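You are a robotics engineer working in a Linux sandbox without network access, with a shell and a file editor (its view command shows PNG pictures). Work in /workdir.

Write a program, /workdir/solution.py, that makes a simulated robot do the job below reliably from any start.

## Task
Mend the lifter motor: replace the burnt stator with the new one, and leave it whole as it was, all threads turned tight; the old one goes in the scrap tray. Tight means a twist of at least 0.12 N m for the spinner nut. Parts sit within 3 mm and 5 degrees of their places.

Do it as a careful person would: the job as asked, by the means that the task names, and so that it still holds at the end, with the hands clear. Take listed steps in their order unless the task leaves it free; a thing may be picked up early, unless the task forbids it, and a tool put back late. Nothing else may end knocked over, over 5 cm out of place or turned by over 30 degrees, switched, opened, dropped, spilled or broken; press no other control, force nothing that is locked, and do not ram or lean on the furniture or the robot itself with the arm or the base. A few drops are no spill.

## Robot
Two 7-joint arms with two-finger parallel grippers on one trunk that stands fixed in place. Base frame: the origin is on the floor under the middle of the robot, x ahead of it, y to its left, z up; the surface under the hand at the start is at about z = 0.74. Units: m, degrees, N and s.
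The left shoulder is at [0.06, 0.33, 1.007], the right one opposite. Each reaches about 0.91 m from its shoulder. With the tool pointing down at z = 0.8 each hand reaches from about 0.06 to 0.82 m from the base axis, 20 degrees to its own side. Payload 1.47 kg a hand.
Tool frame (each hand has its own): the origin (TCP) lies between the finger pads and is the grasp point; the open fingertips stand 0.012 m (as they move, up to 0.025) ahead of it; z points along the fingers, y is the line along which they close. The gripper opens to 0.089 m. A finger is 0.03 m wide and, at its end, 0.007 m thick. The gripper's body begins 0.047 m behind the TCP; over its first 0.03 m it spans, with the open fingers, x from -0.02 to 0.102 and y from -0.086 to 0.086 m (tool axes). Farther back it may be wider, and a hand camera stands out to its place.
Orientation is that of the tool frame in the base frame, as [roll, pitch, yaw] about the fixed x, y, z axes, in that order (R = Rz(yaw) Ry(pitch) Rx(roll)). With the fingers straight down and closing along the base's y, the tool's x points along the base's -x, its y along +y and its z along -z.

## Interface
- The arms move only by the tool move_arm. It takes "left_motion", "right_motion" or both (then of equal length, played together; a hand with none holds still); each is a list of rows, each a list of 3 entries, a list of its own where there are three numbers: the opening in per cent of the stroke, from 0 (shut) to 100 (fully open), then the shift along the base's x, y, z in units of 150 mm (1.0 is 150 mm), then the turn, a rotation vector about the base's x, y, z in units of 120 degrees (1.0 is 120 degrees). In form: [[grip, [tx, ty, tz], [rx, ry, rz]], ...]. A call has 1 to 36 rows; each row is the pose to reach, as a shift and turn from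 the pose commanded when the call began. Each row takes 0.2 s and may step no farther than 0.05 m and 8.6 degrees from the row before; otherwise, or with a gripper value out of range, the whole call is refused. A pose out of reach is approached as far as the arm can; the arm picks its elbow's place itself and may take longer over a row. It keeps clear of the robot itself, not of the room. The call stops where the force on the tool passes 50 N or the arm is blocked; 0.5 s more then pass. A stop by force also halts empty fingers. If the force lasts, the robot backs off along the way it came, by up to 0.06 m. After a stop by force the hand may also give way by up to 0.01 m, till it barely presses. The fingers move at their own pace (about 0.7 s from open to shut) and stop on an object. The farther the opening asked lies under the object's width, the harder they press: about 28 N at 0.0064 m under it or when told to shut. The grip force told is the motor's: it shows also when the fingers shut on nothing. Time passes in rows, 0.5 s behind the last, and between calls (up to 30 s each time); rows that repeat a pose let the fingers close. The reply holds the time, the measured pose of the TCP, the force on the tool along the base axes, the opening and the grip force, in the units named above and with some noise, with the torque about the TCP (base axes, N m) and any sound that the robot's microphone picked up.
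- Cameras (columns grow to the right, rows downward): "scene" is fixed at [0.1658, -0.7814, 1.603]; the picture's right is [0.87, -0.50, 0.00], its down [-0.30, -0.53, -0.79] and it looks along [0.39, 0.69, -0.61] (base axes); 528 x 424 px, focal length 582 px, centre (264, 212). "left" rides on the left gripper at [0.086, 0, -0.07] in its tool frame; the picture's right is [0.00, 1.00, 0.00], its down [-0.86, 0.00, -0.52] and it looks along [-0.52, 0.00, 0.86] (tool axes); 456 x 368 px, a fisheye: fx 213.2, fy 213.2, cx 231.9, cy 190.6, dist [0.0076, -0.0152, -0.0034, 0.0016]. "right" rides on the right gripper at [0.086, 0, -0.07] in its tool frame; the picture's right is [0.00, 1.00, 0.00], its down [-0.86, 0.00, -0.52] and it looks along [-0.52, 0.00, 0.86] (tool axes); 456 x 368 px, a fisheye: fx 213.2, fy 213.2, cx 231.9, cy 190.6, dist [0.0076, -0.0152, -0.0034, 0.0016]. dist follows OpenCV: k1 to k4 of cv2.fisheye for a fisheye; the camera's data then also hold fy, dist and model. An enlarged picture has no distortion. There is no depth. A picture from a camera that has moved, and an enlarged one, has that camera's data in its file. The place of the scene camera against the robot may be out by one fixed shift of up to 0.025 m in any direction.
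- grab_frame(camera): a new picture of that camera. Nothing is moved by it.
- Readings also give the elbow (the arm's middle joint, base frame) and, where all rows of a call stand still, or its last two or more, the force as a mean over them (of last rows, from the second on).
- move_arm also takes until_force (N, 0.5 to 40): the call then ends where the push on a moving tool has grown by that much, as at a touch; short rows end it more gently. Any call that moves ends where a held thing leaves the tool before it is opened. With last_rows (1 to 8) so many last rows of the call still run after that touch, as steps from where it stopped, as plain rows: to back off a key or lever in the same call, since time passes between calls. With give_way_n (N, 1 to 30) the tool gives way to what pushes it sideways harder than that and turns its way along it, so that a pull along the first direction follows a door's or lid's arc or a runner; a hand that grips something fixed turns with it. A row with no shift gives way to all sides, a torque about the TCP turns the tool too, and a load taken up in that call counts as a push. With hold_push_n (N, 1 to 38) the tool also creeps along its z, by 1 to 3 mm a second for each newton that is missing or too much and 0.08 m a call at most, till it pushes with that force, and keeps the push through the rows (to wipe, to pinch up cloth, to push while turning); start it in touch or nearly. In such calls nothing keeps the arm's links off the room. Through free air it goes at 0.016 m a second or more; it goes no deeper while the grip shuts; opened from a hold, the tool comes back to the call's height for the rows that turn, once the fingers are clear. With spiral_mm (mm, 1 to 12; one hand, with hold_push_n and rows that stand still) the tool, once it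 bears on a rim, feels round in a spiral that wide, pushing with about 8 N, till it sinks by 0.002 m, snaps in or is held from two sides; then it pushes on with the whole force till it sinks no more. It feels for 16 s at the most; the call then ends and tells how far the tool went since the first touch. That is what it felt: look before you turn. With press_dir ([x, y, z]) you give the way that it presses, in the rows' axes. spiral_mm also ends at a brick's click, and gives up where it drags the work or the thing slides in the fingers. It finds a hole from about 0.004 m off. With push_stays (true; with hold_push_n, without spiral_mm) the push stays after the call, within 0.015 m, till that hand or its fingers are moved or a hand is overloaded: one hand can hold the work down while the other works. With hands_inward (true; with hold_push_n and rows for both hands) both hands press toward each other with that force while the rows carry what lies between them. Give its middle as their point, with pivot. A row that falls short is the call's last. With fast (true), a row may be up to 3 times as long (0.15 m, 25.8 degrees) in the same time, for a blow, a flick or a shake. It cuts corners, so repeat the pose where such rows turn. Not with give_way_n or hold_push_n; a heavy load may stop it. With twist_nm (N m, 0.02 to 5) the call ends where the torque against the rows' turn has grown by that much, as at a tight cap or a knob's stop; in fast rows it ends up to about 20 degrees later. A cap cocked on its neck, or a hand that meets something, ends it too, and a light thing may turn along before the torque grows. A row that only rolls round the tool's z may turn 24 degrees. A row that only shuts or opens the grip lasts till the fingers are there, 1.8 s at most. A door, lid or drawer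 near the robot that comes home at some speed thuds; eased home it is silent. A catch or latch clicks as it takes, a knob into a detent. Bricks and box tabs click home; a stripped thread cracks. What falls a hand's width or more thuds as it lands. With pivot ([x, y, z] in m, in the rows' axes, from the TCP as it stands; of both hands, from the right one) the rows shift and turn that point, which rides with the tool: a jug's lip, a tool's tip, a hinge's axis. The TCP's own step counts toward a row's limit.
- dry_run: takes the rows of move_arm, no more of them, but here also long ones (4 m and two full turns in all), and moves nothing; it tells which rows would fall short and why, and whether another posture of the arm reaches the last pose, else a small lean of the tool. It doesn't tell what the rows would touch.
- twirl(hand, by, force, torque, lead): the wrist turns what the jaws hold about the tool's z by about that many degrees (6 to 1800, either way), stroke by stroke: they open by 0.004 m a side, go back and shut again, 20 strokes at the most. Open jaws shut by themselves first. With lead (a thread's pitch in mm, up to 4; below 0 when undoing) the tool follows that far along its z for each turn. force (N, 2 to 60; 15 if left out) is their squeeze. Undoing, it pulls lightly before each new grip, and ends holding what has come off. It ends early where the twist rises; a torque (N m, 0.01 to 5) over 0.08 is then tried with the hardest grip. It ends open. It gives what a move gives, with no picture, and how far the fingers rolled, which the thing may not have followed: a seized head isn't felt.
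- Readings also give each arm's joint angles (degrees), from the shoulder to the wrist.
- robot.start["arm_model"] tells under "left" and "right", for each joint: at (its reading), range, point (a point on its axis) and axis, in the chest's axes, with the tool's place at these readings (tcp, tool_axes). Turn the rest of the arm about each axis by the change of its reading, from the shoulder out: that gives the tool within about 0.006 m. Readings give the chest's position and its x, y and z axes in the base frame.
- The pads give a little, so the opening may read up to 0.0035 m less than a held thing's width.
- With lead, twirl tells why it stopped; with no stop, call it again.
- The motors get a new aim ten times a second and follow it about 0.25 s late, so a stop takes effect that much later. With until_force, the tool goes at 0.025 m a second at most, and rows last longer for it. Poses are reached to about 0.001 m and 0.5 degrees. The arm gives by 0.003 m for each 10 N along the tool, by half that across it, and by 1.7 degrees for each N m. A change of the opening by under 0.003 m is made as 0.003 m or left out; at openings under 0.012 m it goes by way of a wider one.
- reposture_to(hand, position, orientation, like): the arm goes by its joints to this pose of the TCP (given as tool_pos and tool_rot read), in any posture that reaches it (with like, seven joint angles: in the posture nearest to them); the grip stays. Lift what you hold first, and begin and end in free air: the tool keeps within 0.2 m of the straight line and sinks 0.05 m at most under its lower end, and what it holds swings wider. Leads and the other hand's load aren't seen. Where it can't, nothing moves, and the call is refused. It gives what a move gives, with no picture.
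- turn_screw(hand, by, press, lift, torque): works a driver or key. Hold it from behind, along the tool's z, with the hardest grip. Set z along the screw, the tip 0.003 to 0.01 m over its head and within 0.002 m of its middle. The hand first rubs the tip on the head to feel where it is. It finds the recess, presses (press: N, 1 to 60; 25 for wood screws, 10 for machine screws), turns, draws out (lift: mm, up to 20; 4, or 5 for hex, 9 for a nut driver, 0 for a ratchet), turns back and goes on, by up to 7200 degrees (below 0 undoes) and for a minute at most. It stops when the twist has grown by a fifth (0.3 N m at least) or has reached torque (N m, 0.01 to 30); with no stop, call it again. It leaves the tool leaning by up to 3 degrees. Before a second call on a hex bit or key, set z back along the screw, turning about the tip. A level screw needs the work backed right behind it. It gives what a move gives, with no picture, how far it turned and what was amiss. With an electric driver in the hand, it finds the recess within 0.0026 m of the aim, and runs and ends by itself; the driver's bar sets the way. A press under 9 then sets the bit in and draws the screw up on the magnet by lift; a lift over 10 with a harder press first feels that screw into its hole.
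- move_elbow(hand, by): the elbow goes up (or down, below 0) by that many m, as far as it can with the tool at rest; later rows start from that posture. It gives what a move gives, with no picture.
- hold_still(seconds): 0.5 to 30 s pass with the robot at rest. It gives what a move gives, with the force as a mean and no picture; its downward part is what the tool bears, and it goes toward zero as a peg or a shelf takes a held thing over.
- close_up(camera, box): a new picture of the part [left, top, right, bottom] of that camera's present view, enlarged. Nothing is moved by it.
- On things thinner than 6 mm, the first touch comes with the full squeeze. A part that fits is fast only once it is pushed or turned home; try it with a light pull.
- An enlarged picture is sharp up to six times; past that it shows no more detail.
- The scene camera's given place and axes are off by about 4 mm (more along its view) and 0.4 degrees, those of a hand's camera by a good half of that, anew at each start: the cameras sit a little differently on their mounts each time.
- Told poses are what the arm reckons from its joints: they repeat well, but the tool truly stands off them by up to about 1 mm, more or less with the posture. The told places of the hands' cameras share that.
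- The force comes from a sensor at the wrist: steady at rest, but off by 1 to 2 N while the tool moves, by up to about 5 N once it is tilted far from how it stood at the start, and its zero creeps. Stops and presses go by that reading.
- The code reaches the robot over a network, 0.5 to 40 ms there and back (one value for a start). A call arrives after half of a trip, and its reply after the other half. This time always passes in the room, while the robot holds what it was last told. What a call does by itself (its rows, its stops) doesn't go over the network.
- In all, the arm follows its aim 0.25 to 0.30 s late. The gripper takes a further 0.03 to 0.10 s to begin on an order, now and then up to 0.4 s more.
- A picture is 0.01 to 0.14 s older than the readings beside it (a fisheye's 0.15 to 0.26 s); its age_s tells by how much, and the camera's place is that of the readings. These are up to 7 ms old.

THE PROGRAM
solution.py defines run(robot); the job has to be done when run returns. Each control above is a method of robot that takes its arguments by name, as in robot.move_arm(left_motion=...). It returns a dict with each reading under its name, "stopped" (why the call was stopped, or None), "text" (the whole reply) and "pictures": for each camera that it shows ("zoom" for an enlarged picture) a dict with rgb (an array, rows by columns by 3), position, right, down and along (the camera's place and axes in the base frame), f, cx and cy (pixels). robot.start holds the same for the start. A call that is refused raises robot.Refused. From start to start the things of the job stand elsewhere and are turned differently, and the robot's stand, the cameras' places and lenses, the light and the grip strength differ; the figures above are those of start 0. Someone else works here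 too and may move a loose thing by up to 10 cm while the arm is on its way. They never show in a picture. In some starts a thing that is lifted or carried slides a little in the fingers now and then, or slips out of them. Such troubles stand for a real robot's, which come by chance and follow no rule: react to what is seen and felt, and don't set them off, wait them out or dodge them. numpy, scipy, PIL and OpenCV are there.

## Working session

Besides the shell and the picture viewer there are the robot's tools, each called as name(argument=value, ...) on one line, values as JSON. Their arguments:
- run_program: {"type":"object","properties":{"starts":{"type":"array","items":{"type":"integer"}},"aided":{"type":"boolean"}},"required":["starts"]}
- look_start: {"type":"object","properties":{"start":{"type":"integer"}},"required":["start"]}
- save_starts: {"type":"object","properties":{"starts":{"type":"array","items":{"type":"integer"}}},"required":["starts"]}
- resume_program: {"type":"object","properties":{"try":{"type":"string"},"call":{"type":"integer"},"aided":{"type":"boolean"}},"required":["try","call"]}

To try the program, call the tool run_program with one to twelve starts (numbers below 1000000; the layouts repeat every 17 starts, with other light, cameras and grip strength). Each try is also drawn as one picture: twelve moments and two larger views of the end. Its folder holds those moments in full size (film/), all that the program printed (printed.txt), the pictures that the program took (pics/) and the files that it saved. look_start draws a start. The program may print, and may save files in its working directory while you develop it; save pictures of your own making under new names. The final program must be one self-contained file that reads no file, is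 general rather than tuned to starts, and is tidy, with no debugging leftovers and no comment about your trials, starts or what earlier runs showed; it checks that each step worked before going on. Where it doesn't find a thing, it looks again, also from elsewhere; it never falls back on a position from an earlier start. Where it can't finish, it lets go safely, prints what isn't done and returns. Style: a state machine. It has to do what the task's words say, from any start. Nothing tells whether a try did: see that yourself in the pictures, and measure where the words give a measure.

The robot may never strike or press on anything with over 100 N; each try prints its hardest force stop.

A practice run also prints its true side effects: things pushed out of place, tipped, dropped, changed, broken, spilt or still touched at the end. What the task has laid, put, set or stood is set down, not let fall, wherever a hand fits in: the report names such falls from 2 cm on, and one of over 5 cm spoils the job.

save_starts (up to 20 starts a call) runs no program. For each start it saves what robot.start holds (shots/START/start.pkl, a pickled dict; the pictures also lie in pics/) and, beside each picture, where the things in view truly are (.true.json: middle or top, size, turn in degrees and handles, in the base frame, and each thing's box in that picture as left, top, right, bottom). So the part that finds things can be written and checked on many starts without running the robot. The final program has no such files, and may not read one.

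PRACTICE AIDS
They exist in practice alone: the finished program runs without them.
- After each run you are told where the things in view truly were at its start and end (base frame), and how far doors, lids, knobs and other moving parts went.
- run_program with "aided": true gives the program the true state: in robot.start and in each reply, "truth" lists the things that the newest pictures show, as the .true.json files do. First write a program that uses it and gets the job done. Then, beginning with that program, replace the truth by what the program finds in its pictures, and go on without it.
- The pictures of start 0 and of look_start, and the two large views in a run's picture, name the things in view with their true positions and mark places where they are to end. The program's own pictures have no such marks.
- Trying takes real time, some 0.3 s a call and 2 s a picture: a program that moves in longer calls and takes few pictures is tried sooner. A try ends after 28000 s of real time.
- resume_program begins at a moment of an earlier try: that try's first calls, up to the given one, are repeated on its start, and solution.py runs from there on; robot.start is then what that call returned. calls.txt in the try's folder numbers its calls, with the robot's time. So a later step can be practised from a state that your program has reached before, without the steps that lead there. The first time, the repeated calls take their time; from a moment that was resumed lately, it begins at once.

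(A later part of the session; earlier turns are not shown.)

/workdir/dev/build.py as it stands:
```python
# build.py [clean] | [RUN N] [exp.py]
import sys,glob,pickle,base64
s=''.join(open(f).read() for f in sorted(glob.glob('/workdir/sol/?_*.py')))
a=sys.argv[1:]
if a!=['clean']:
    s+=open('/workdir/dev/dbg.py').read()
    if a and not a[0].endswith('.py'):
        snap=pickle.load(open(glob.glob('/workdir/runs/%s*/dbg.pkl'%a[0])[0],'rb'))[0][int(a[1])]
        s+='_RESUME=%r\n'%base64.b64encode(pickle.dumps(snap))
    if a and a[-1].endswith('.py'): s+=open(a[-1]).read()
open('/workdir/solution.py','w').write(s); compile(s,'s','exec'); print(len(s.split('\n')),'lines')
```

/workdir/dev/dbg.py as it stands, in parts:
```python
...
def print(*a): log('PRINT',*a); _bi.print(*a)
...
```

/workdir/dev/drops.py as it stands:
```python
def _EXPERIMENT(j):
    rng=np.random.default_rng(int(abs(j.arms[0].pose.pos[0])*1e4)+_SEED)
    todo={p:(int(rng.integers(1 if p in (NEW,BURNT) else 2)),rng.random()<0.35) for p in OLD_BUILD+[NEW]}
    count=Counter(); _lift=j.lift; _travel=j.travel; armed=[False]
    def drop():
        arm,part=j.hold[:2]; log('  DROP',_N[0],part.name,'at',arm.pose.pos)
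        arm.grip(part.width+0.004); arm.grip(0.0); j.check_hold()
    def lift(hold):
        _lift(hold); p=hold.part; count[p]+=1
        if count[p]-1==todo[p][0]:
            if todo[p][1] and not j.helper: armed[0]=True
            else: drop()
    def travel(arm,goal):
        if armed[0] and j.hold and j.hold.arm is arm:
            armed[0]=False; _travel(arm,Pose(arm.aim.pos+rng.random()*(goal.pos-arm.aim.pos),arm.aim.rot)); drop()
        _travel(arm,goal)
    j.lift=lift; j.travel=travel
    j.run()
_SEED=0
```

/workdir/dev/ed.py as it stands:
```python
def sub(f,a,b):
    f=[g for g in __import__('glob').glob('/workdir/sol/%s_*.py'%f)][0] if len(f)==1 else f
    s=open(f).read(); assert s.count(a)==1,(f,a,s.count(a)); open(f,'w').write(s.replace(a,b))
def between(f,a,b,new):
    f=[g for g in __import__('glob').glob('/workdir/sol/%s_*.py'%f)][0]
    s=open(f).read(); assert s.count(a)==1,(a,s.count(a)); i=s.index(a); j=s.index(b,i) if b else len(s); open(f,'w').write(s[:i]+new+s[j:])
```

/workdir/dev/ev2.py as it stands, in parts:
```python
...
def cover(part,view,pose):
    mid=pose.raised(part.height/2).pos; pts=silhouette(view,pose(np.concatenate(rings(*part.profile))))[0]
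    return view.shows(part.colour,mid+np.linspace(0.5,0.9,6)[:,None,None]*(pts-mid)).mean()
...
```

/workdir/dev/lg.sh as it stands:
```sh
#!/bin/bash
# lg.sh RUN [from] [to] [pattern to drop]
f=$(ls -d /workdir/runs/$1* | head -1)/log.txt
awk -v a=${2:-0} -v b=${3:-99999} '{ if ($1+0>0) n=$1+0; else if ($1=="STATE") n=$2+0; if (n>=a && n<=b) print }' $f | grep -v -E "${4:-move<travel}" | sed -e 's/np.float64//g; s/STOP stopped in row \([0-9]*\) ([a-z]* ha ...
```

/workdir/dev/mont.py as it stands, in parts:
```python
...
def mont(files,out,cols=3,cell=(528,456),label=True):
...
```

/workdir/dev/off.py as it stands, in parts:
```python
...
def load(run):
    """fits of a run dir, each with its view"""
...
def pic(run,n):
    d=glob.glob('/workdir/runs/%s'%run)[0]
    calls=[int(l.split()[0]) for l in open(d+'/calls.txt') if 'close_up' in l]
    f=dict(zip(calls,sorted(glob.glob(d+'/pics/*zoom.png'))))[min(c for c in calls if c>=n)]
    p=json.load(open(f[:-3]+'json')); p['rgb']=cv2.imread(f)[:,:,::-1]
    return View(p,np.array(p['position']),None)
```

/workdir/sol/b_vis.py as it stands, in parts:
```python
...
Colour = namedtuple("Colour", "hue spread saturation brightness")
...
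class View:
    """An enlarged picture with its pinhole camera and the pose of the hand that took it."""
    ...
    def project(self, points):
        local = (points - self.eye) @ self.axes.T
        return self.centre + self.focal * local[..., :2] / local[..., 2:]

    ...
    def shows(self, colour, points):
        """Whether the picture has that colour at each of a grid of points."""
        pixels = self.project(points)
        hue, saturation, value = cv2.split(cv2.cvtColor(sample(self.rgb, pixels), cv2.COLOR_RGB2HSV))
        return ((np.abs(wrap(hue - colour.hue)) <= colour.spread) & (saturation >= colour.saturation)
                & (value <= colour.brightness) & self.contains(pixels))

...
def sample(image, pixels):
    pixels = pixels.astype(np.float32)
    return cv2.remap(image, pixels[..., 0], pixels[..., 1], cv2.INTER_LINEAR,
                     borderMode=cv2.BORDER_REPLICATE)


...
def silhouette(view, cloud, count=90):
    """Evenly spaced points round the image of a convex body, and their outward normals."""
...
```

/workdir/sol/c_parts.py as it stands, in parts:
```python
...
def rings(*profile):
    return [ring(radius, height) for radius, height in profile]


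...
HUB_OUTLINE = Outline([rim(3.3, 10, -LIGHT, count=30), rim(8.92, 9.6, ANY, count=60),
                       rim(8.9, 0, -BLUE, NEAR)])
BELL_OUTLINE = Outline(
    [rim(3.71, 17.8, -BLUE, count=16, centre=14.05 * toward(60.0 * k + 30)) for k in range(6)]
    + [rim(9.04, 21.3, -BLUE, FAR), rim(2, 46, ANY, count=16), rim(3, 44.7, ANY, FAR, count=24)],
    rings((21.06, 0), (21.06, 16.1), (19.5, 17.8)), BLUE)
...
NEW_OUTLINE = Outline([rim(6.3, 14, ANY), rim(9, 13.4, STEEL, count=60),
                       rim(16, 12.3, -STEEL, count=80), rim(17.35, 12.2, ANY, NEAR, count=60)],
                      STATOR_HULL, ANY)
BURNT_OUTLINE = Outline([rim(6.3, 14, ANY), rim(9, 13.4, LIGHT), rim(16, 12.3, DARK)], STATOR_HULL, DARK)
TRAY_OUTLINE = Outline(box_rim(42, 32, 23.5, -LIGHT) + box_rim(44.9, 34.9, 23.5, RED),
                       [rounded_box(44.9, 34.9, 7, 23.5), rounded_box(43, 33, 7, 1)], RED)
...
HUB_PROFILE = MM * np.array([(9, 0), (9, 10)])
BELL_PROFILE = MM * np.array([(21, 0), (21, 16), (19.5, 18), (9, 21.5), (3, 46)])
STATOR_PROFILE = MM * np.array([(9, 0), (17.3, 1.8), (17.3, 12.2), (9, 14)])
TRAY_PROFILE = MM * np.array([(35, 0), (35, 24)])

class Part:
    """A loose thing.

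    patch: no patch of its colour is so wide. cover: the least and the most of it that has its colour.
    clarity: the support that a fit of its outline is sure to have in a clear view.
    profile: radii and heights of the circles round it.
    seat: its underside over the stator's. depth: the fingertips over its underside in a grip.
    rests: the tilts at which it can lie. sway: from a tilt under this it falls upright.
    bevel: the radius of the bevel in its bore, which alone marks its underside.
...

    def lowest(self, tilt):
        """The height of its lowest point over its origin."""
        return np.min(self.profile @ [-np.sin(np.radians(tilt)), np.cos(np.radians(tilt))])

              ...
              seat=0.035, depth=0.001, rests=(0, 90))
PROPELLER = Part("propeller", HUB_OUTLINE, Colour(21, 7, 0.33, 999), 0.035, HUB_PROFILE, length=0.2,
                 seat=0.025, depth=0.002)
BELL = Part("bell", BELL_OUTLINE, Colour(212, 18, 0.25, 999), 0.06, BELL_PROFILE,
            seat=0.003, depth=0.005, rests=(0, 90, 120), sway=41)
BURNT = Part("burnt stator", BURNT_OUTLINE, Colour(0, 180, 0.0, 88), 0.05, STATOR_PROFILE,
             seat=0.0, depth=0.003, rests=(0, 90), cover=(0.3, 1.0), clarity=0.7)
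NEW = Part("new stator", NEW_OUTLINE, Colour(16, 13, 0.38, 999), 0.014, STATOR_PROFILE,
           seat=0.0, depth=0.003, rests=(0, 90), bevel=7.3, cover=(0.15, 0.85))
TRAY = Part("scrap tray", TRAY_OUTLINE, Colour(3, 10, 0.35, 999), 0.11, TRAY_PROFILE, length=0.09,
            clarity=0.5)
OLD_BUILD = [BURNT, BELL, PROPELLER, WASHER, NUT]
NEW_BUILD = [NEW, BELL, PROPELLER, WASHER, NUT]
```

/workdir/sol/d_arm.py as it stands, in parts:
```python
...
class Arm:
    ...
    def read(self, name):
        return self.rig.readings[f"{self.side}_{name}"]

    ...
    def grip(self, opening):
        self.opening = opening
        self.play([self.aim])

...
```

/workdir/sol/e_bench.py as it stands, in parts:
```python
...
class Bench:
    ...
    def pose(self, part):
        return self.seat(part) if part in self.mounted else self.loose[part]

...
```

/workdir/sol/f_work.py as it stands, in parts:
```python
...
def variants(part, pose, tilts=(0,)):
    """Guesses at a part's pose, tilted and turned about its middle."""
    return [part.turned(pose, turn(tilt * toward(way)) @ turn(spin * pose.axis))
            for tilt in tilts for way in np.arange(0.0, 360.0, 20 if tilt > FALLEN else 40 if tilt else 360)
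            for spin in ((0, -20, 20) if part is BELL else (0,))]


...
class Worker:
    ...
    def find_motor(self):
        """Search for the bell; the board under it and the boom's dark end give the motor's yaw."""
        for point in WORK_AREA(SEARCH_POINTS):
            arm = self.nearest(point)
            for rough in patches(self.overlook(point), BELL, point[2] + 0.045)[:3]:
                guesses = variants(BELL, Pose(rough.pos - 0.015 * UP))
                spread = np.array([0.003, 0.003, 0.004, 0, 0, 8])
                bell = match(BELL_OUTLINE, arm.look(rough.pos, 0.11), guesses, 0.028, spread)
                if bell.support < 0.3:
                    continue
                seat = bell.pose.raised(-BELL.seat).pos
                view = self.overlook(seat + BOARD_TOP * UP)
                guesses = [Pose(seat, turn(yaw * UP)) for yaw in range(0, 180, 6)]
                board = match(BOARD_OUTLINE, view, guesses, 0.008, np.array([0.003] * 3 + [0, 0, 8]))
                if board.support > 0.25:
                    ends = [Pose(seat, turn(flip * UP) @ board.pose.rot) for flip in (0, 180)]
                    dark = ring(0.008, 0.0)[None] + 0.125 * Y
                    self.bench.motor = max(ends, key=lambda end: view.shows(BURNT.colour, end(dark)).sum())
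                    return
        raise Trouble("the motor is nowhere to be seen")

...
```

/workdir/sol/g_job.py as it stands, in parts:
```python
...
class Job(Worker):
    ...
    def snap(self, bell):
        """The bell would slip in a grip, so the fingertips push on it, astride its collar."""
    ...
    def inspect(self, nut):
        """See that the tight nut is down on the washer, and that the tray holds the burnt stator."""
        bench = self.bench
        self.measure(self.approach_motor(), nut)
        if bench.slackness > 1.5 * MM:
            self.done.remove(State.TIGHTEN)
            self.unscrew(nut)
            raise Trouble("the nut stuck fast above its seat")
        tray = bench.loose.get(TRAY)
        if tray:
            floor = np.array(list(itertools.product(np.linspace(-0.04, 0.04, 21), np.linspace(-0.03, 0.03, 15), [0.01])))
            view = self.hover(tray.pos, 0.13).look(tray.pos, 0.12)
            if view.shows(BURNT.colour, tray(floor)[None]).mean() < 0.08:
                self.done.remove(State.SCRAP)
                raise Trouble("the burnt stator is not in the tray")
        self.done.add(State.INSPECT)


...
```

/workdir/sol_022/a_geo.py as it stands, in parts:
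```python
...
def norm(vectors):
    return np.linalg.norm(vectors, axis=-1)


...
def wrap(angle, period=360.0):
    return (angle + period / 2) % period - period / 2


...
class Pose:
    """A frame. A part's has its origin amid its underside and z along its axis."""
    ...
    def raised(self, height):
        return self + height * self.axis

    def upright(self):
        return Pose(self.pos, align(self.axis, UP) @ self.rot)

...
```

```bash
cd /workdir; grep -E "tray|PRINT|STATE" runs/035_start209/log.txt | cut -c1-190 | awk '!/FIT/ || /tilt [0-9]\./ || /tilt 1[0-9]\./' | head -60
```

```text
STATE 0 SURVEY bell t 0.0
  31 FIT <genexpr> scrap tray 0.16 [ 0.7232 -0.1647  0.7412] tilt 4.4 yaw 177.1 moved [-11.2  -8.9   1.8] err [-4.7 -8.6 -7.9] true tilt 11 yaw -16.0
  34 FIT <genexpr> scrap tray 0.06 [0.7162 0.0718 0.7496] tilt 3.2 yaw 103.8 moved [ 14.  -11.7  -3.7] err [-11.1 227.2   0.6] true tilt 11 yaw -16.0
  34 FIT <genexpr> scrap tray 0.06 [0.7196 0.0783 0.7535] tilt 17.5 yaw 105.7 moved [17.5 -8.9 -0.5] err [-10.9 233.5   3.9] true tilt 11 yaw -16.0
  42 FIT <genexpr> scrap tray 0.07 [0.7156 0.0846 0.7544] tilt 3.6 yaw 109.3 moved [17.6  9.   1.1] err [-11.8 241.2   5.4] true tilt 11 yaw -16.0
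  42 FIT <genexpr> scrap tray 0.07 [0.7185 0.0874 0.7552] tilt 16.8 yaw 106.4 moved [20.5  8.1  1.3] err [-11.9 243.1   5.7] true tilt 11 yaw -16.0
  47 FIT <genexpr> scrap tray 0.10 [ 0.7125 -0.1615  0.7383] tilt 11.1 yaw 88.8 moved [  6.1 -10.2  -1.1] err [-14.4  -3.2 -10.9] true tilt 11 yaw -16.0
STATE 58 UNSCREW spinner nut t 87.8
  91 FIT <genexpr> scrap tray 0.13 [ 0.7243 -0.1667  0.7415] tilt 9.3 yaw 176.7 moved [-10.9 -12.2   1.5] err [-3.5 -7.9 -7.6] true tilt 11 yaw -16.0
  94 FIT <genexpr> scrap tray 0.08 [0.716  0.0863 0.7511] tilt 1.6 yaw 93.7 moved [11.4 10.2 -3. ] err [-10.9 243.    2.1] true tilt 11 yaw -16.0
  100 FIT <genexpr> scrap tray 0.07 [0.7148 0.1034 0.7531] tilt 1.4 yaw 91.5 moved [ 9.9 -4.6 -1. ] err [-12.3 260.1   4.1] true tilt 11 yaw -16.0
  100 FIT <genexpr> scrap tray 0.08 [0.7143 0.1044 0.7551] tilt 16.9 yaw 88.6 moved [ 9.4 -7.3  0.5] err [-12.5 257.9   5.6] true tilt 11 yaw -16.0
  104 FIT <genexpr> scrap tray 0.11 [0.7153 0.0322 0.7523] tilt 2.2 yaw 89.8 moved [  9.7 -21.   -1.7] err [-11.8 188.7   3.3] true tilt 11 yaw -16.0
  109 FIT <genexpr> scrap tray 0.11 [ 0.7105 -0.1601  0.7354] tilt 8.7 yaw 86.1 moved [ 4.7 -8.8 -4.7] err [-15.4  -1.6 -13.8] true tilt 11 yaw -16.0
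STATE 120 LIFT_OFF washer t 328.1
  139 FIT <genexpr> scrap tray 0.16 [ 0.7251 -0.1673  0.7403] tilt 13.9 yaw 176.7 moved [-10.1 -11.6   0.8] err [-4.1 -8.4 -9. ] true tilt 11 yaw -16.0
  139 FIT <genexpr> scrap tray 0.19 [ 0.7355 -0.1594  0.7393] tilt 17.0 yaw -178.8 moved [ 0.3 -7.4 -0.8] err [ 11.5  -4.2 -10.2] true tilt 11 yaw -16.0
  149 FIT <genexpr> scrap tray 0.13 [ 0.7116 -0.161   0.733 ] tilt 10.4 yaw 83.4 moved [ 5.1 -9.8 -6.6] err [-14.3  -2.2 -16.2] true tilt 11 yaw -16.0
STATE 160 LIFT_OFF propeller t 394.1
  180 FIT <genexpr> scrap tray 0.15 [ 0.7248 -0.1672  0.7396] tilt 10.3 yaw 178.0 moved [ -9.4 -11.   -0.1] err [-3.7 -8.6 -9.6] true tilt 11 yaw -16.0
  190 FIT <genexpr> scrap tray 0.10 [ 0.7113 -0.1618  0.7333] tilt 11.7 yaw 85.6 moved [  5.1 -11.5  -6.4] err [-14.4  -2.7 -15.9] true tilt 11 yaw -16.0
  190 FIT <genexpr> scrap tray 0.13 [ 0.7147 -0.1605  0.7382] tilt 19.2 yaw 87.4 moved [  8.4 -13.9  -2. ] err [-13.4   0.3 -11.4] true tilt 11 yaw -16.0
STATE 201 PULL_OFF bell t 462.1
  232 FIT <genexpr> scrap tray 0.15 [ 0.7244 -0.1664  0.7411] tilt 6.9 yaw 177.8 moved [-10.5  -9.3   1.5] err [-3.5 -8.2 -8. ] true tilt 11 yaw -15.0
  232 FIT <genexpr> scrap tray 0.19 [ 0.7351 -0.1592  0.7411] tilt 18.5 yaw -179.5 moved [ 0.2 -5.8  0.9] err [11.3 -4.2 -8.5] true tilt 11 yaw -15.0
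  242 FIT <genexpr> scrap tray 0.13 [ 0.7118 -0.1629  0.7362] tilt 14.5 yaw 87.2 moved [  5.8 -10.5  -3.3] err [-14.4  -3.1 -13.1] true tilt 11 yaw -15.0
  242 FIT <genexpr> scrap tray 0.14 [ 0.7105 -0.1618  0.7403] tilt 19.7 yaw 87.9 moved [  4.5 -13.1   0.2] err [-15.4  -0.9  -9.4] true tilt 11 yaw -15.0
STATE 253 SEARCH scrap tray t 558.4
  258 FIT <genexpr> scrap tray 0.12 [ 0.7246 -0.1648  0.739 ] tilt 5.9 yaw 177.1 moved [-9.8 -7.4 -0.6] err [ -3.6  -7.7 -10.1] true tilt 11 yaw -15.0
  268 FIT <genexpr> scrap tray 0.15 [ 0.7109 -0.1633  0.7401] tilt 18.8 yaw 84.4 moved [  5.2 -10.9   0.6] err [-14.6  -2.8  -9.5] true tilt 11 yaw -15.0
PRINT Setback while trying to find the scrap tray: the scrap tray is nowhere to be seen.
  285 FIT <genexpr> scrap tray 0.15 [ 0.7246 -0.1678  0.7414] tilt 10.7 yaw 177.5 moved [ -9.9 -11.2   1.9] err [-3.4 -8.8 -7.8] true tilt 11 yaw -15.0
  285 FIT <genexpr> scrap tray 0.20 [ 0.7353 -0.1597  0.7401] tilt 18.9 yaw -179.2 moved [ 0.8 -6.8 -0.1] err [11.7 -4.5 -9.6] true tilt 11 yaw -15.0
  295 FIT <genexpr> scrap tray 0.13 [ 0.711  -0.1628  0.7387] tilt 17.0 yaw 84.2 moved [  5.6 -10.8  -0.9] err [-14.5  -2.7 -10.9] true tilt 11 yaw -15.0
  295 FIT <genexpr> scrap tray 0.14 [ 0.7104 -0.1612  0.7396] tilt 19.0 yaw 87.7 moved [  5.1 -12.9  -0.5] err [-15.4  -0.5 -10. ] true tilt 11 yaw -15.0
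STATE 306 SEARCH scrap tray t 631.9
  311 FIT <genexpr> scrap tray 0.16 [ 0.7373 -0.1657  0.7348] tilt 4.5 yaw 177.1 moved [ 2.9 -9.1 -4.8] err [  9.9  -9.6 -14.3] true tilt 11 yaw -15.0
  321 FIT <genexpr> scrap tray 0.12 [ 0.713  -0.1618  0.7357] tilt 11.6 yaw 87.0 moved [ 7.1 -9.5 -3.8] err [-13.9  -2.4 -13.5] true tilt 11 yaw -15.0
PRINT Setback while trying to find the scrap tray: the scrap tray is nowhere to be seen.
  338 FIT <genexpr> scrap tray 0.15 [ 0.7365 -0.1663  0.7375] tilt 2.1 yaw 177.5 moved [ 1.5 -9.7 -2.1] err [  9.2  -9.6 -11.5] true tilt 11 yaw -15.0
  348 FIT <genexpr> scrap tray 0.14 [ 0.7119 -0.1626  0.7381] tilt 15.4 yaw 86.6 moved [  5.8 -10.3  -1.4] err [-14.4  -2.5 -11.3] true tilt 11 yaw -15.0
  348 FIT <genexpr> scrap tray 0.13 [ 0.7142 -0.1603  0.7388] tilt 17.5 yaw 88.1 moved [  8.2 -11.7  -1.3] err [-13.6   0.2 -10.7] true tilt 11 yaw -15.0
STATE 359 SEARCH scrap tray t 705.4
  364 FIT <genexpr> scrap tray 0.15 [ 0.7235 -0.1646  0.7411] tilt 4.6 yaw 177.0 moved [-10.7  -8.    1.5] err [-4.4 -7.3 -7.9] true tilt 11 yaw -15.0
  374 FIT <genexpr> scrap tray 0.14 [ 0.7127 -0.1632  0.7374] tilt 17.5 yaw 83.1 moved [  6.6 -10.8  -2.1] err [-13.4  -2.7 -12.1] true tilt 11 yaw -15.0
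PRINT Setback while trying to find the scrap tray: the scrap tray is nowhere to be seen.
  391 FIT <genexpr> scrap tray 0.13 [ 0.7242 -0.1658  0.7411] tilt 7.5 yaw 177.9 moved [-10.4  -9.6   1.6] err [-3.9 -7.7 -8. ] true tilt 11 yaw -15.0
  401 FIT <genexpr> scrap tray 0.10 [ 0.7135 -0.1606  0.7333] tilt 9.4 yaw 86.3 moved [ 8.  -7.4 -6.3] err [-13.6  -1.7 -15.9] true tilt 11 yaw -15.0
  401 FIT <genexpr> scrap tray 0.16 [ 0.7139 -0.1602  0.7401] tilt 18.0 yaw 88.0 moved [  8.4 -10.7  -0.1] err [-13.5   0.5  -9.5] true tilt 11 yaw -15.0
STATE 412 SEARCH scrap tray t 778.8
  417 FIT <genexpr> scrap tray 0.66 [ 0.7273 -0.1556  0.7485] tilt 10.7 yaw 164.1 moved [-7.7 11.   8.9] err [ 0.4 -0.8 -0.8] true tilt 11 yaw -15.0
  417 FIT <genexpr> scrap tray 0.56 [ 0.7279 -0.1579  0.7453] tilt 4.7 yaw 165.0 moved [-7.2  4.9  5.2] err [ 0.1 -1.5 -3.7] true tilt 11 yaw -15.0
  FOUND scrap tray [ 0.7271 -0.1588  0.7486] tilt 0 0.36/0.36/0.59*/0.66 was None err [ 0.1 -1.8 -0.4] tt 11
STATE 420 SCRAP burnt stator t 792.5
  430 FIT <genexpr> scrap tray 0.71 [ 0.7271 -0.1552  0.749 ] tilt 9.5 yaw 164.0 moved [-0.   3.7  0.5] err [ 0.3 -0.1 -0.1] true tilt 11 yaw -15.0
STATE 477 SNAP bell t 893.7
STATE 551 TIGHTEN spinner nut t 1059.6
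STATE 568 INSPECT spinner nut t 1185.0
PRINT The motor is mended, and the burnt stator lies in the scrap tray.
```

```bash
cd /workdir; for s in 205 207 208; do echo == $s; grep -E "FOUND|PRINT|STATE|RIGHTING" runs/035_start$s/log.txt | cut -c1-150; done
```

```text
== 205
STATE 0 SURVEY bell t 0.0
  FOUND new stator [0.7081 0.103  0.7523] tilt 0 0.94*/0.94*/0.95/0.95 was None err [ 0.1 -0.  -1.7] tt 0
  FOUND scrap tray [ 0.7504 -0.054   0.7491] tilt 10 0.45/0.45/0.52/0.71* was None err [-0.6 -0.1 -1.1] tt 10
STATE 48 UNSCREW spinner nut t 72.0
STATE 81 LIFT_OFF washer t 276.9
STATE 96 LIFT_OFF propeller t 307.7
STATE 112 PULL_OFF bell t 340.9
STATE 175 SCRAP burnt stator t 456.0
  FOUND propeller [0.6772 0.2832 0.7528] tilt 0 0.84*/0.84* was None err [ 0.2  0.2 -1.2] tt 0
STATE 198 FIT new stator t 496.8
STATE 216 FIT bell t 525.1
STATE 235 SNAP bell t 554.7
STATE 244 FIT propeller t 570.5
STATE 267 FIT washer t 607.1
STATE 295 FIT spinner nut t 648.4
STATE 315 TIGHTEN spinner nut t 725.8
STATE 332 INSPECT spinner nut t 850.3
PRINT The motor is mended, and the burnt stator lies in the scrap tray.
== 207
STATE 0 SURVEY bell t 0.0
  FOUND new stator [ 0.6821 -0.0344  0.7534] tilt 0 0.83*/0.83*/0.89/0.90 was None err [ 0.1  0.6 -0.6] tt 0
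  FOUND scrap tray [ 0.7733 -0.1132  0.7537] tilt 0 0.71*/0.71*/0.71/0.72 was None err [ 0.3  0.8 -0.3] tt 0
STATE 33 UNSCREW spinner nut t 52.9
STATE 66 LIFT_OFF washer t 251.0
STATE 81 LIFT_OFF propeller t 281.8
STATE 133 PULL_OFF bell t 364.6
STATE 195 SCRAP burnt stator t 475.2
PRINT Setback while trying to lay the burnt stator in the scrap tray: the right arm stopped in row 6 (right hand): the held thing left the tool; the c
  FOUND propeller [0.6502 0.1306 0.7537] tilt 0 0.87*/0.87* was None err [ 0.2 -0.4 -0.3] tt 0
  FOUND burnt stator [0.6907 0.0799 0.7777] tilt 0 0.87*/0.87* was None err [-0.3 -0.1 -0.3] tt 0
STATE 247 SCRAP burnt stator t 556.2
  FOUND propeller [0.6501 0.1305 0.7539] tilt 0 0.84*/0.84* was [ 0.  0. -0.] err [ 0.1 -0.5 -0.1] tt 0
STATE 304 FIT new stator t 649.1
STATE 324 FIT bell t 680.1
STATE 343 SNAP bell t 709.3
STATE 352 FIT propeller t 724.9
STATE 375 FIT washer t 760.4
STATE 395 FIT spinner nut t 794.3
STATE 416 TIGHTEN spinner nut t 872.7
STATE 433 INSPECT spinner nut t 996.3
PRINT The motor is mended, and the burnt stator lies in the scrap tray.
== 208
STATE 0 SURVEY bell t 0.0
  FOUND new stator [ 0.7203 -0.1849  0.7496] tilt 37 0.31/0.31/0.31/0.93* was None err [ 0.4 -0.1 -0.7] tt 36
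  FOUND scrap tray [ 0.7351 -0.0807  0.7541] tilt 0 0.68*/0.68*/0.69/0.71 was None err [0.1 0.3 0.1] tt 0
STATE 38 UNSCREW spinner nut t 57.3
STATE 71 LIFT_OFF washer t 252.4
  FOUND new stator [ 0.7207 -0.1856  0.7497] tilt 36 0.33/0.33/0.31/0.94* was [-0.  1. -0.] err [ 0.7 -0.7 -0.6] tt 36
STATE 95 LIFT_OFF propeller t 293.1
STATE 112 PULL_OFF bell t 328.7
STATE 139 SCRAP burnt stator t 388.9
STATE 157 FIT new stator t 425.9
STATE 179 FIT bell t 468.8
STATE 198 SNAP bell t 498.3
STATE 207 FIT propeller t 513.9
STATE 240 FIT washer t 560.2
STATE 260 FIT spinner nut t 592.8
STATE 281 TIGHTEN spinner nut t 670.6
STATE 297 INSPECT spinner nut t 793.3
PRINT The motor is mended, and the burnt stator lies in the scrap tray.
```

```bash
cd /workdir; W=170 dev/lg.sh 035_start207 95 133 'move<travel' | grep -v "tilt [13][0-9]\." | head -40; python - <<'E'
exec(open('dev/off.py').read())
ims=[]
for run,n in (('035_start209',29),('035_start209',31),('035_start207',98),('035_start205',141)):
    v=pic(run,n); ims.append(np.clip(v.rgb[:,:,::-1],0,255).astype(np.uint8))
mont(ims,'m.png',4,(400,400))
E
W=170 dev/lg.sh 035_start205 138 175 'move<travel' | grep -v "tilt [13][0-9]\." | head -20
```

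```text
 95 move<set_down<park L 6 [0.6498, 0.1308, 0.8707] [179.9, 0.0, -90.4] J7 -72.9 E1.22 F [0.21, 0.61, 0.6] g 0.0281 
 state 95 REVIEW bell t 310.9
 99 SEAT propeller False not 0.34 rise -0.4 yaw 88.5 true [0.754, 0.764]
 103 FIT <genexpr> propeller 1.00 [0.6504 0.1305 0.7477] tilt 2.1 yaw 91.2 moved [-0.9 15.3 -6.7] err [ 0.5 -0.3 -6.3] tt 0 yaw -88.0
 103 FIT <genexpr> propeller 1.00 [0.6519 0.1307 0.7482] tilt 7.8 yaw 92.4 moved [ 0.6 12.5 -7.1] err [ 1.2 -0.3 -5.8] tt 0 yaw -88.0
 109 FIT <genexpr> propeller 0.20 [0.6534 0.1196 0.7559] tilt 2.6 yaw 92.5 moved [ 2.7 19.7 1.5] err [ 3.4 -11.6 1.9] tt 0 yaw -88.0
 113 FIT <genexpr> propeller 1.00 [0.6504 0.13 0.7477] tilt 2.9 yaw 91.8 moved [-0.1 4. -6.7] err [ 0.6 -0.8 -6.3] tt 0 yaw -88.0
 115 FIT <genexpr> propeller 0.07 [0.4967 0.4495 0.7405] tilt 0.2 yaw 2.0 moved [-1.5 18.2 0.1] err [-153.3 318.6 -13.5] tt 0 yaw -88.0
 119 FIT <genexpr> propeller 0.11 [0.4114 0.3297 0.7387] tilt 5.9 yaw 128.4 moved [15.3 15.3 -1.7] err [-239.1 198.7 -15.3] tt 0 yaw -88.0
 131 FIT <genexpr> propeller 0.22 [0.6725 0.0768 0.7541] tilt 5.3 yaw 87.0 moved [23.4 7.9 -0.3] err [ 23. -54.2 0.1] tt 0 yaw -88.0
STATE 133 PULL_OFF bell t 364.6
 142 FIT <genexpr> propeller 1.00 [0.6775 0.2826 0.7487] tilt 3.3 yaw 89.2 moved [ 0. -0.9 -4.2] err [ 0.7 -0.1 -5.3] tt 0 yaw -91.0
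 142 FIT <genexpr> propeller 0.95 [0.6791 0.2835 0.7488] tilt 8.6 yaw 89.3 moved [ 1.6 -1.5 -4.3] err [ 1.4 0.3 -5.3] tt 0 yaw -91.0
 145 FIT <genexpr> propeller 0.24 [ 0.7076 -0.0567 0.7413] tilt 2.6 yaw 104.9 moved [-7.7 17.2 2.4] err [ 30.4 -339.7 -12.7] tt 0 yaw -91.0
 147 FIT <genexpr> propeller 0.26 [ 0.7952 -0.0788 0.7355] tilt 1.0 yaw 100.6 moved [-3.2 -7.9 -3.4] err [ 118.2 -361.9 -18.5] tt 0 yaw -91.0
 147 FIT <genexpr> propeller 0.26 [ 0.7922 -0.0787 0.737 ] tilt 24.6 yaw 99.9 moved [-6.1 -9.3 -2.1] err [ 117.2 -361. -17.5] tt 0 yaw -91.0
 147 FIT <genexpr> propeller 0.36 [ 0.7901 -0.0762 0.7395] tilt 42.4 yaw 98.4 moved [-8.2 -8.2 -0.3] err [ 116.3 -358. -15.8] tt 0 yaw -91.0
 153 FIT <genexpr> propeller 0.98 [0.6778 0.2838 0.7483] tilt 0.8 yaw 88.0 moved [ 1.1 14.6 -4.6] err [ 0.9 0.8 -5.7] tt 0 yaw -91.0
 153 FIT <genexpr> propeller 0.99 [0.6782 0.2835 0.7483] tilt 2.5 yaw 88.1 moved [ 1.5 12.9 -4.8] err [ 1.1 0.7 -5.7] tt 0 yaw -91.0
 157 FIT <genexpr> propeller 0.07 [0.5191 0.4952 0.7389] tilt 0.8 yaw 175.2 moved [-1.9 -7.7 0. ] err [-157.9 212.2 -15.1] tt 0 yaw -91.0
 164 FIT <genexpr> propeller 0.10 [ 0.4727 -0.0861 0.7387] tilt 1.0 yaw 168.7 moved [ -4.6 -24.4 -0.1] err [-204.2 -369.1 -15.3] tt 0 yaw -91.0
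 172 FIT <genexpr> propeller 0.14 [ 0.7377 -0.0923 0.7382] tilt 0.5 yaw 123.0 moved [ 4.7 -18.7 -0.6] err [ 60.7 -375.3 -15.8] tt 0 yaw -91.0
 172 FIT <genexpr> propeller 0.21 [ 0.7319 -0.0981 0.7382] tilt 44.8 yaw 126.4 moved [ -1.1 -27.4 -1.6] err [ 57.4 -378.6 -17.2] tt 0 yaw -91.0
STATE 175 SCRAP burnt stator t 456.0
 PLAN burnt stator (79.9, 'right', 'head', 30, 'lean', 45, 'off', -16, 'turn', -120.0)
```

View /workdir/m.png

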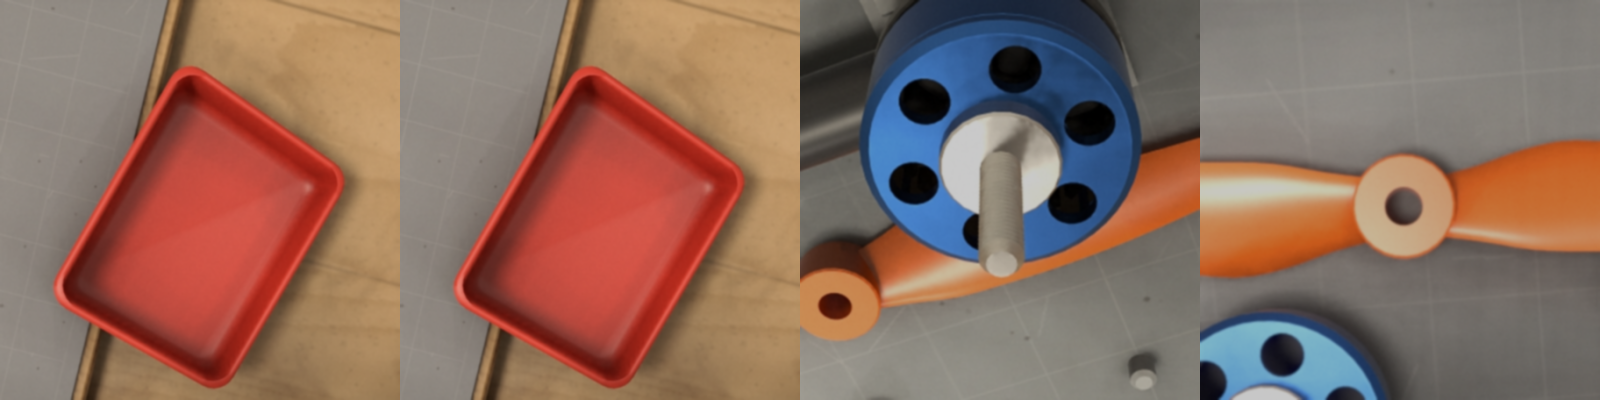

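```bash
cd /workdir; cat > dev/ev3.py <<'E'
exec(open('dev/off.py').read())
import sys
PARTS={p.name:p for p in OLD_BUILD+[NEW,TRAY]}
TN={'spinner nut':'spinner nut','washer':'propeller washer','propeller':'lifter propeller','bell':'motor bell','burnt stator':'burnt stator','new stator':'new stator','scrap tray':'scrap tray'}
rows=[]
for d in sorted(glob.glob('runs/02[3-9]_*')+glob.glob('runs/03[5-9]_*')):
    try: snap,fits=pickle.load(open(d+'/dbg.pkl','rb'))
    except Exception as e: continue
    if not snap or not fits or 'pic' not in fits[0]: continue
    arms=snap[max(snap)]['arms']
    for f in fits:
        part=PARTS.get(f['name'])
        if not part or f['by'] not in('<genexpr>','sight') or f['sup']<0.7*part.clarity: continue
        tool=Pose(*f['tool']); a=min(arms,key=lambda a:norm(tool(a['mount'][0])-f['eye']))
        p=dict(f['pic']); p['rgb']=cv2.imdecode(p['rgb'],1); v=View(p,f['eye'],tool,a.get('balance',1.0)); P=Pose(*f['pose'])
        t=f['truth'].get(TN[part.name]); mid=P.raised(part.height/2).pos
        err=norm((mid-t['centre'])[:2]) if t else 1
        b=silhouette(v,P(np.concatenate(rings(*part.profile))))[0]
        rgb=sample(v.rgb,v.project(np.linspace(mid+0*b,b,11)[5:10]))
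        rows.append((part.name,d[5:],f['n'],f['sup'],err,P.tilt,cv2.cvtColor(rgb,cv2.COLOR_RGB2HSV)))
pickle.dump(rows,open('dev/cover.pkl','wb'))
E
python dev/ev3.py; cat > dev/ev4.py <<'E'
exec(open('dev/off.py').read())
rows=pickle.load(open('dev/cover.pkl','rb'))
for part in OLD_BUILD+[NEW,TRAY]:
    c=part.colour
    for ks,kh in ((1,1),(0.6,1),(0.6,1.3)):
        def share(h): return np.mean((np.abs(wrap(h[...,0]-c.hue))<=kh*c.spread)&(h[...,1]>=ks*c.saturation)&(h[...,2]<=c.brightness))
        T=np.sort([share(r[6]) for r in rows if r[0]==part.name and r[4]<0.005]); F=np.sort([share(r[6]) for r in rows if r[0]==part.name and r[4]>=0.012])
        print(part.name,ks,kh,part.cover,'true',len(T),T[:5].round(2),T[-2:].round(2),'false',len(F),F[-5:].round(2))
E
python dev/ev4.py
```

```text
Traceback (most recent call last):
  File "/workdir/dev/ev3.py", line 13, in <module>
    if not part or f['by'] not in('<genexpr>','sight') or f['sup']<0.7*part.clarity: continue
                                                          ~^^^^^^^
KeyError: 'sup'
Traceback (most recent call last):
  File "/workdir/dev/ev4.py", line 2, in <module>
    rows=pickle.load(open('dev/cover.pkl','rb'))
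                     ~~~~^^^^^^^^^^^^^^^^^^^^^^
FileNotFoundError: [Errno 2] No such file or directory: 'dev/cover.pkl'
```

```bash
cd /workdir; sed -i "s/or 'pic' not in fits\[0\]:/or 'pic' not in fits[0] or 'sup' not in fits[0]:/" dev/ev3.py; python dev/ev3.py; python dev/ev4.py
```

```text
burnt stator 1 1 (0.3, 1.0) true 22 [0.51 0.52 0.52 0.52 0.52] [0.84 1.  ] false 48 [0.64 0.64 0.64 0.65 0.65]
burnt stator 0.6 1 (0.3, 1.0) true 22 [0.51 0.52 0.52 0.52 0.52] [0.84 1.  ] false 48 [0.64 0.64 0.64 0.65 0.65]
burnt stator 0.6 1.3 (0.3, 1.0) true 22 [0.51 0.52 0.52 0.52 0.52] [0.84 1.  ] false 48 [0.64 0.64 0.64 0.65 0.65]
bell 1 1 (0.4, 1.0) true 53 [0.61 0.76 0.78 0.78 0.78] [0.86 0.86] false 0 []
bell 0.6 1 (0.4, 1.0) true 53 [0.62 0.78 0.79 0.79 0.79] [0.9 0.9] false 0 []
bell 0.6 1.3 (0.4, 1.0) true 53 [0.79 0.79 0.8  0.8  0.8 ] [0.97 0.98] false 0 []
propeller 1 1 (0.4, 1.0) true 120 [0. 0. 0. 0. 0.] [1. 1.] false 0 []
propeller 0.6 1 (0.4, 1.0) true 120 [0. 0. 0. 0. 0.] [1. 1.] false 0 []
propeller 0.6 1.3 (0.4, 1.0) true 120 [0.   0.   0.   0.05 0.1 ] [1. 1.] false 0 []
washer 1 1 (0.4, 1.0) true 54 [1. 1. 1. 1. 1.] [1. 1.] false 2 [1. 1.]
washer 0.6 1 (0.4, 1.0) true 54 [1. 1. 1. 1. 1.] [1. 1.] false 2 [1. 1.]
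washer 0.6 1.3 (0.4, 1.0) true 54 [1. 1. 1. 1. 1.] [1. 1.] false 2 [1. 1.]
spinner nut 1 1 (0.4, 1.0) true 76 [0.91 0.94 0.94 0.94 0.94] [1. 1.] false 0 []
spinner nut 0.6 1 (0.4, 1.0) true 76 [0.94 0.96 0.97 0.97 0.97] [1. 1.] false 0 []
spinner nut 0.6 1.3 (0.4, 1.0) true 76 [0.94 0.97 0.97 0.97 0.97] [1. 1.] false 0 []
new stator 1 1 (0.15, 0.85) true 97 [0.5  0.52 0.53 0.53 0.54] [0.73 0.74] false 3 [0.74 0.74 0.76]
new stator 0.6 1 (0.15, 0.85) true 97 [0.55 0.57 0.58 0.58 0.58] [0.77 0.77] false 3 [0.93 0.95 0.96]
new stator 0.6 1.3 (0.15, 0.85) true 97 [0.57 0.6  0.61 0.62 0.62] [0.81 0.84] false 3 [0.93 0.95 0.96]
scrap tray 1 1 (0.4, 1.0) true 45 [0.89 1.   1.   1.   1.  ] [1. 1.] false 0 []
scrap tray 0.6 1 (0.4, 1.0) true 45 [0.9 1.  1.  1.  1. ] [1. 1.] false 0 []
scrap tray 0.6 1.3 (0.4, 1.0) true 45 [0.9 1.  1.  1.  1. ] [1. 1.] false 0 []
```

```bash
cd /workdir; python - <<'E'
exec(open('dev/off.py').read())
rows=pickle.load(open('dev/cover.pkl','rb'))
R=[r for r in rows if r[0]=='propeller']
H=np.array([np.median(r[6].reshape(-1,3),axis=0) for r in R])
for k in np.argsort(-H[:,0])[:14]: print(R[k][1:3],'%.2f'%R[k][3],H[k].round(2))
print(np.percentile(H,[0,5,50,95,100],axis=0))
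for nm in ('washer','spinner nut'):
    H=np.array([np.median(r[6].reshape(-1,3),axis=0) for r in rows if r[0]==nm]); H[:,0]=wrap(H[:,0]); print(nm,np.percentile(H,[0,5,50,95,100],axis=0))
for r in rows:
    if r[4]>=0.012 and r[0]!='burnt stator': print(r[:6])
from collections import Counter
c=BURNT.colour
print(sorted({(r[1],round(r[3],2),round(r[4],2),round(r[5]),round(float(np.mean(r[6][...,2]<=88)),2)) for r in rows if r[0]=='burnt stator' and r[4]>=0.012})[-12:])
E
```

```text
('035_start207', 210) 1.00 [ 50.55   0.19 199.76]
('035_start207', 103) 1.00 [ 42.5    0.22 199.67]
('035_start207', 173) 1.00 [ 34.22   0.31 199.66]
('035_start207', 220) 0.99 [ 32.97   0.32 199.66]
('035_start207', 281) 1.00 [ 32.84   0.32 199.67]
('035_start207', 113) 1.00 [ 31.4    0.32 199.66]
('035_start207', 269) 1.00 [ 30.86   0.25 199.63]
('035_start205', 142) 1.00 [ 29.78   0.32 199.67]
('035_start205', 153) 0.99 [ 26.49   0.29 200.21]
('035_start207', 303) 0.99 [ 26.4    0.46 199.67]
('027_start111', 151) 0.93 [ 25.09   0.5  199.5 ]
('029_start118', 100) 0.94 [ 24.89   0.54 199.75]
('027_start115', 284) 0.98 [ 24.87   0.37 199.71]
('035_start207', 244) 0.98 [ 24.64   0.5  199.66]
[[ 17.341    0.1883 146.7704]
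 [ 17.5947   0.319  163.2712]
 [ 19.5714   0.6799 199.6789]
 [ 30.8874   0.8188 211.2041]
 [ 50.5504   0.8414 216.6871]]
washer [[  3.2138   0.4345 100.0865]
 [  3.4323   0.5475 150.2436]
 [  3.8624   0.76   241.4756]
 [  4.7993   0.847  327.6062]
 [  5.2319   0.8554 349.0937]]
spinner nut [[ 37.9408   0.7215  93.6711]
 [ 38.7419   0.727   97.2865]
 [ 39.9875   0.7494 161.2686]
 [ 40.9812   0.7786 184.7356]
 [ 41.1005   0.7952 197.3243]]
('new stator', '027_start115', 25, np.float64(0.5932203389830508), np.float64(0.31050562011879607), np.float64(89.87954967003125))
('washer', '029_start117', 248, np.float64(0.6111111111111112), np.float64(0.2509404568302496), np.float64(88.16418515435734))
('washer', '029_start118', 309, np.float64(0.5963302752293578), np.float64(0.23930450643483972), np.float64(88.19591617419374))
('new stator', '035_start200', 26, np.float64(0.6186440677966102), np.float64(0.3099727619063571), np.float64(87.39638651842981))
('new stator', '035_start208', 89, np.float64(0.6610169491525424), np.float64(0.31225060318495335), np.float64(85.86280187533794))
[('029_start111', np.float64(0.66), np.float64(0.28), 19, 0.26), ('029_start111', np.float64(0.66), np.float64(0.28), 19, 0.28), ('029_start111', np.float64(0.66), np.float64(0.28), 20, 0.27), ('029_start111', np.float64(0.66), np.float64(0.28), 21, 0.26), ('029_start111', np.float64(0.67), np.float64(0.28), 19, 0.27), ('029_start111', np.float64(0.67), np.float64(0.28), 19, 0.28), ('029_start111', np.float64(0.67), np.float64(0.28), 20, 0.26), ('029_start119', np.float64(0.51), np.float64(0.3), 89, 0.0), ('029_start119', np.float64(0.52), np.float64(0.29), 96, 0.0), ('029_start119', np.float64(0.52), np.float64(0.3), 89, 0.0), ('029_start119', np.float64(0.52), np.float64(0.3), 90, 0.0), ('029_start119',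 np.float64(0.54), np.float64(0.3), 91, 0.0)]
```

```bash
cd /workdir; python - <<'E'
exec(open('dev/off.py').read())
rows=pickle.load(open('dev/cover.pkl','rb'))
def share(h,c): return round(float(np.mean((np.abs(wrap(h[...,0]-c.hue))<=c.spread)&(h[...,1]>=c.saturation)&(h[...,2]<=c.brightness))),2)
S=sorted({(r[1],round(float(r[3]),2),round(float(r[4]),2),round(r[5],-1),share(r[6],BURNT.colour),share(r[6],NEW.colour)) for r in rows if r[0]=='burnt stator'},key=lambda s:(s[2],s[1]))
for s in S:
    if s[1]>=0.56 : print(*map(str,s))
print(np.percentile([share(r[6],BURNT.colour) for r in rows if r[0]=='new stator' and r[4]<0.005],[0,50,95,100]))
E
```

```text
029_start111 0.57 0.0 40.0 0.58 0.01
029_start111 0.58 0.0 40.0 0.84 0.01
029_start111 0.59 0.0 40.0 0.53 0.01
029_start111 0.59 0.0 40.0 0.73 0.01
029_start119 0.86 0.0 0.0 0.53 0.0
029_start119 0.86 0.0 0.0 0.56 0.0
029_start119 0.86 0.0 0.0 0.54 0.0
029_start119 0.87 0.0 0.0 0.52 0.01
029_start119 0.87 0.0 0.0 0.55 0.0
029_start119 0.87 0.0 0.0 0.52 0.0
029_start119 0.87 0.0 0.0 0.53 0.0
029_start119 0.88 0.0 0.0 0.54 0.0
029_start119 0.88 0.0 0.0 0.51 0.0
029_start119 0.88 0.0 0.0 0.55 0.0
029_start119 0.88 0.0 0.0 0.54 0.01
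029_start119 0.88 0.0 0.0 0.52 0.0
029_start119 0.89 0.0 0.0 0.54 0.0
027_start111 0.89 0.0 0.0 1.0 0.16
029_start119 0.9 0.0 0.0 0.53 0.0
029_start111 0.56 0.02 90.0 0.62 0.0
029_start111 0.56 0.02 90.0 0.64 0.0
029_start111 0.57 0.02 90.0 0.65 0.0
029_start111 0.58 0.02 90.0 0.64 0.0
029_start111 0.59 0.02 90.0 0.62 0.0
029_start111 0.6 0.02 90.0 0.64 0.0
029_start111 0.6 0.27 10.0 0.26 0.56
029_start111 0.63 0.28 20.0 0.27 0.55
029_start111 0.64 0.28 20.0 0.28 0.55
029_start111 0.64 0.28 20.0 0.27 0.56
029_start111 0.65 0.28 20.0 0.27 0.55
029_start111 0.65 0.28 20.0 0.29 0.56
029_start111 0.66 0.28 20.0 0.27 0.56
029_start111 0.66 0.28 20.0 0.27 0.55
029_start111 0.66 0.28 20.0 0.28 0.55
029_start111 0.66 0.28 20.0 0.26 0.57
029_start111 0.66 0.28 20.0 0.26 0.55
029_start111 0.67 0.28 20.0 0.28 0.56
029_start111 0.67 0.28 20.0 0.26 0.56
029_start111 0.67 0.28 20.0 0.27 0.56
[0.2   0.27  0.352 0.58 ]
```

```bash
cd /workdir; cat > /tmp/e.py <<'E'
exec(open('dev/ed.py').read())
between('c','''class Part:''','''    def lowest(self, tilt):''','''SOOT, COPPER = Colour(0, 180, 0.0, 88), Colour(16, 13, 0.38, 999)


class Part:
    """A loose thing.

    patch: no patch of its colour is so wide.
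    shares: colours, with the least and the most that it shows of each; most have their own all over.
    clarity: the support that a fit of its outline is sure to have in a clear view.
    profile: radii and heights of the circles round it.
    seat: its underside over the stator's. depth: the fingertips over its underside in a grip.
    rests: the tilts at which it can lie. sway: from a tilt under this it falls upright.
    spins: the turns about its axis from which a fit has to start.
    bevel: the radius of the bevel in its bore, which alone marks its underside.
    """

    def __init__(self, name, outline, colour, patch, profile, length=0.0, seat=None, depth=None,
                 rests=(0,), sway=45, spins=(0,), bevel=None, shares=None, clarity=0.76):
        self.name, self.outline, self.colour, self.patch = name, outline, colour, patch
        self.profile, self.seat, self.depth, self.clarity = profile, seat, depth, clarity
        self.rests, self.sway, self.spins, self.bevel = rests, sway, spins, bevel
        self.shares = [(colour, 0.4, 1.0)] if shares is None else shares
        self.width, self.height = profile.max(axis=0) * [2, 1]
        self.length = max(length, self.width)
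        self.wall = profile[profile[:, 0] == self.width / 2, 1]

    def has_colour(self, view, pose):
        """Whether the picture has the part's colours where that pose would put it."""
        middle = pose.raised(self.height / 2).pos
        border = silhouette(view, pose(np.concatenate(rings(*self.profile))))[0]
        inside = np.linspace(middle + 0 * border, border, 11)[5:10]
        return all(least <= view.shows(colour, inside).mean() <= most for colour, least, most in self.shares)

''')
between('c','''PROPELLER = Part(''','''OLD_BUILD''','''PROPELLER = Part("propeller", HUB_OUTLINE, Colour(21, 7, 0.33, 999), 0.035, HUB_PROFILE, length=0.2,
                 seat=0.025, depth=0.002, shares=[])  # glare bleaches its hub
BELL = Part("bell", BELL_OUTLINE, Colour(212, 18, 0.25, 999), 0.06, BELL_PROFILE,
            seat=0.003, depth=0.005, rests=(0, 90, 120), sway=41, spins=(0, -20, 20))
BURNT = Part("burnt stator", BURNT_OUTLINE, SOOT, 0.05, STATOR_PROFILE, seat=0.0, depth=0.003,
             rests=(0, 90), shares=[(SOOT, 0.3, 1.0), (COPPER, 0.0, 0.33)], clarity=0.7)
NEW = Part("new stator", NEW_OUTLINE, COPPER, 0.014, STATOR_PROFILE, seat=0.0, depth=0.003,
           rests=(0, 90), bevel=7.3, shares=[(COPPER, 0.15, 0.85)])
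TRAY = Part("scrap tray", TRAY_OUTLINE, Colour(3, 10, 0.35, 999), 0.11, TRAY_PROFILE, length=0.09,
            spins=range(0, 180, 15), clarity=0.5)
''')
sub('f','''            for spin in ((0, -20, 20) if part is BELL else (0,))]''','''            for spin in part.spins]''')
sub('f','''view.shows(BURNT.colour, end(dark))''','''view.shows(SOOT, end(dark))''')
sub('g','''view.shows(BURNT.colour, tray(floor)''','''view.shows(SOOT, tray(floor)''')
E
python /tmp/e.py; sed -i 's/part.cover/part.shares/' dev/ev4.py; sed -i 's/_SEED=0/_SEED=1/' dev/drops.py; python dev/build.py dev/drops.py
```

```text
1824 lines
```

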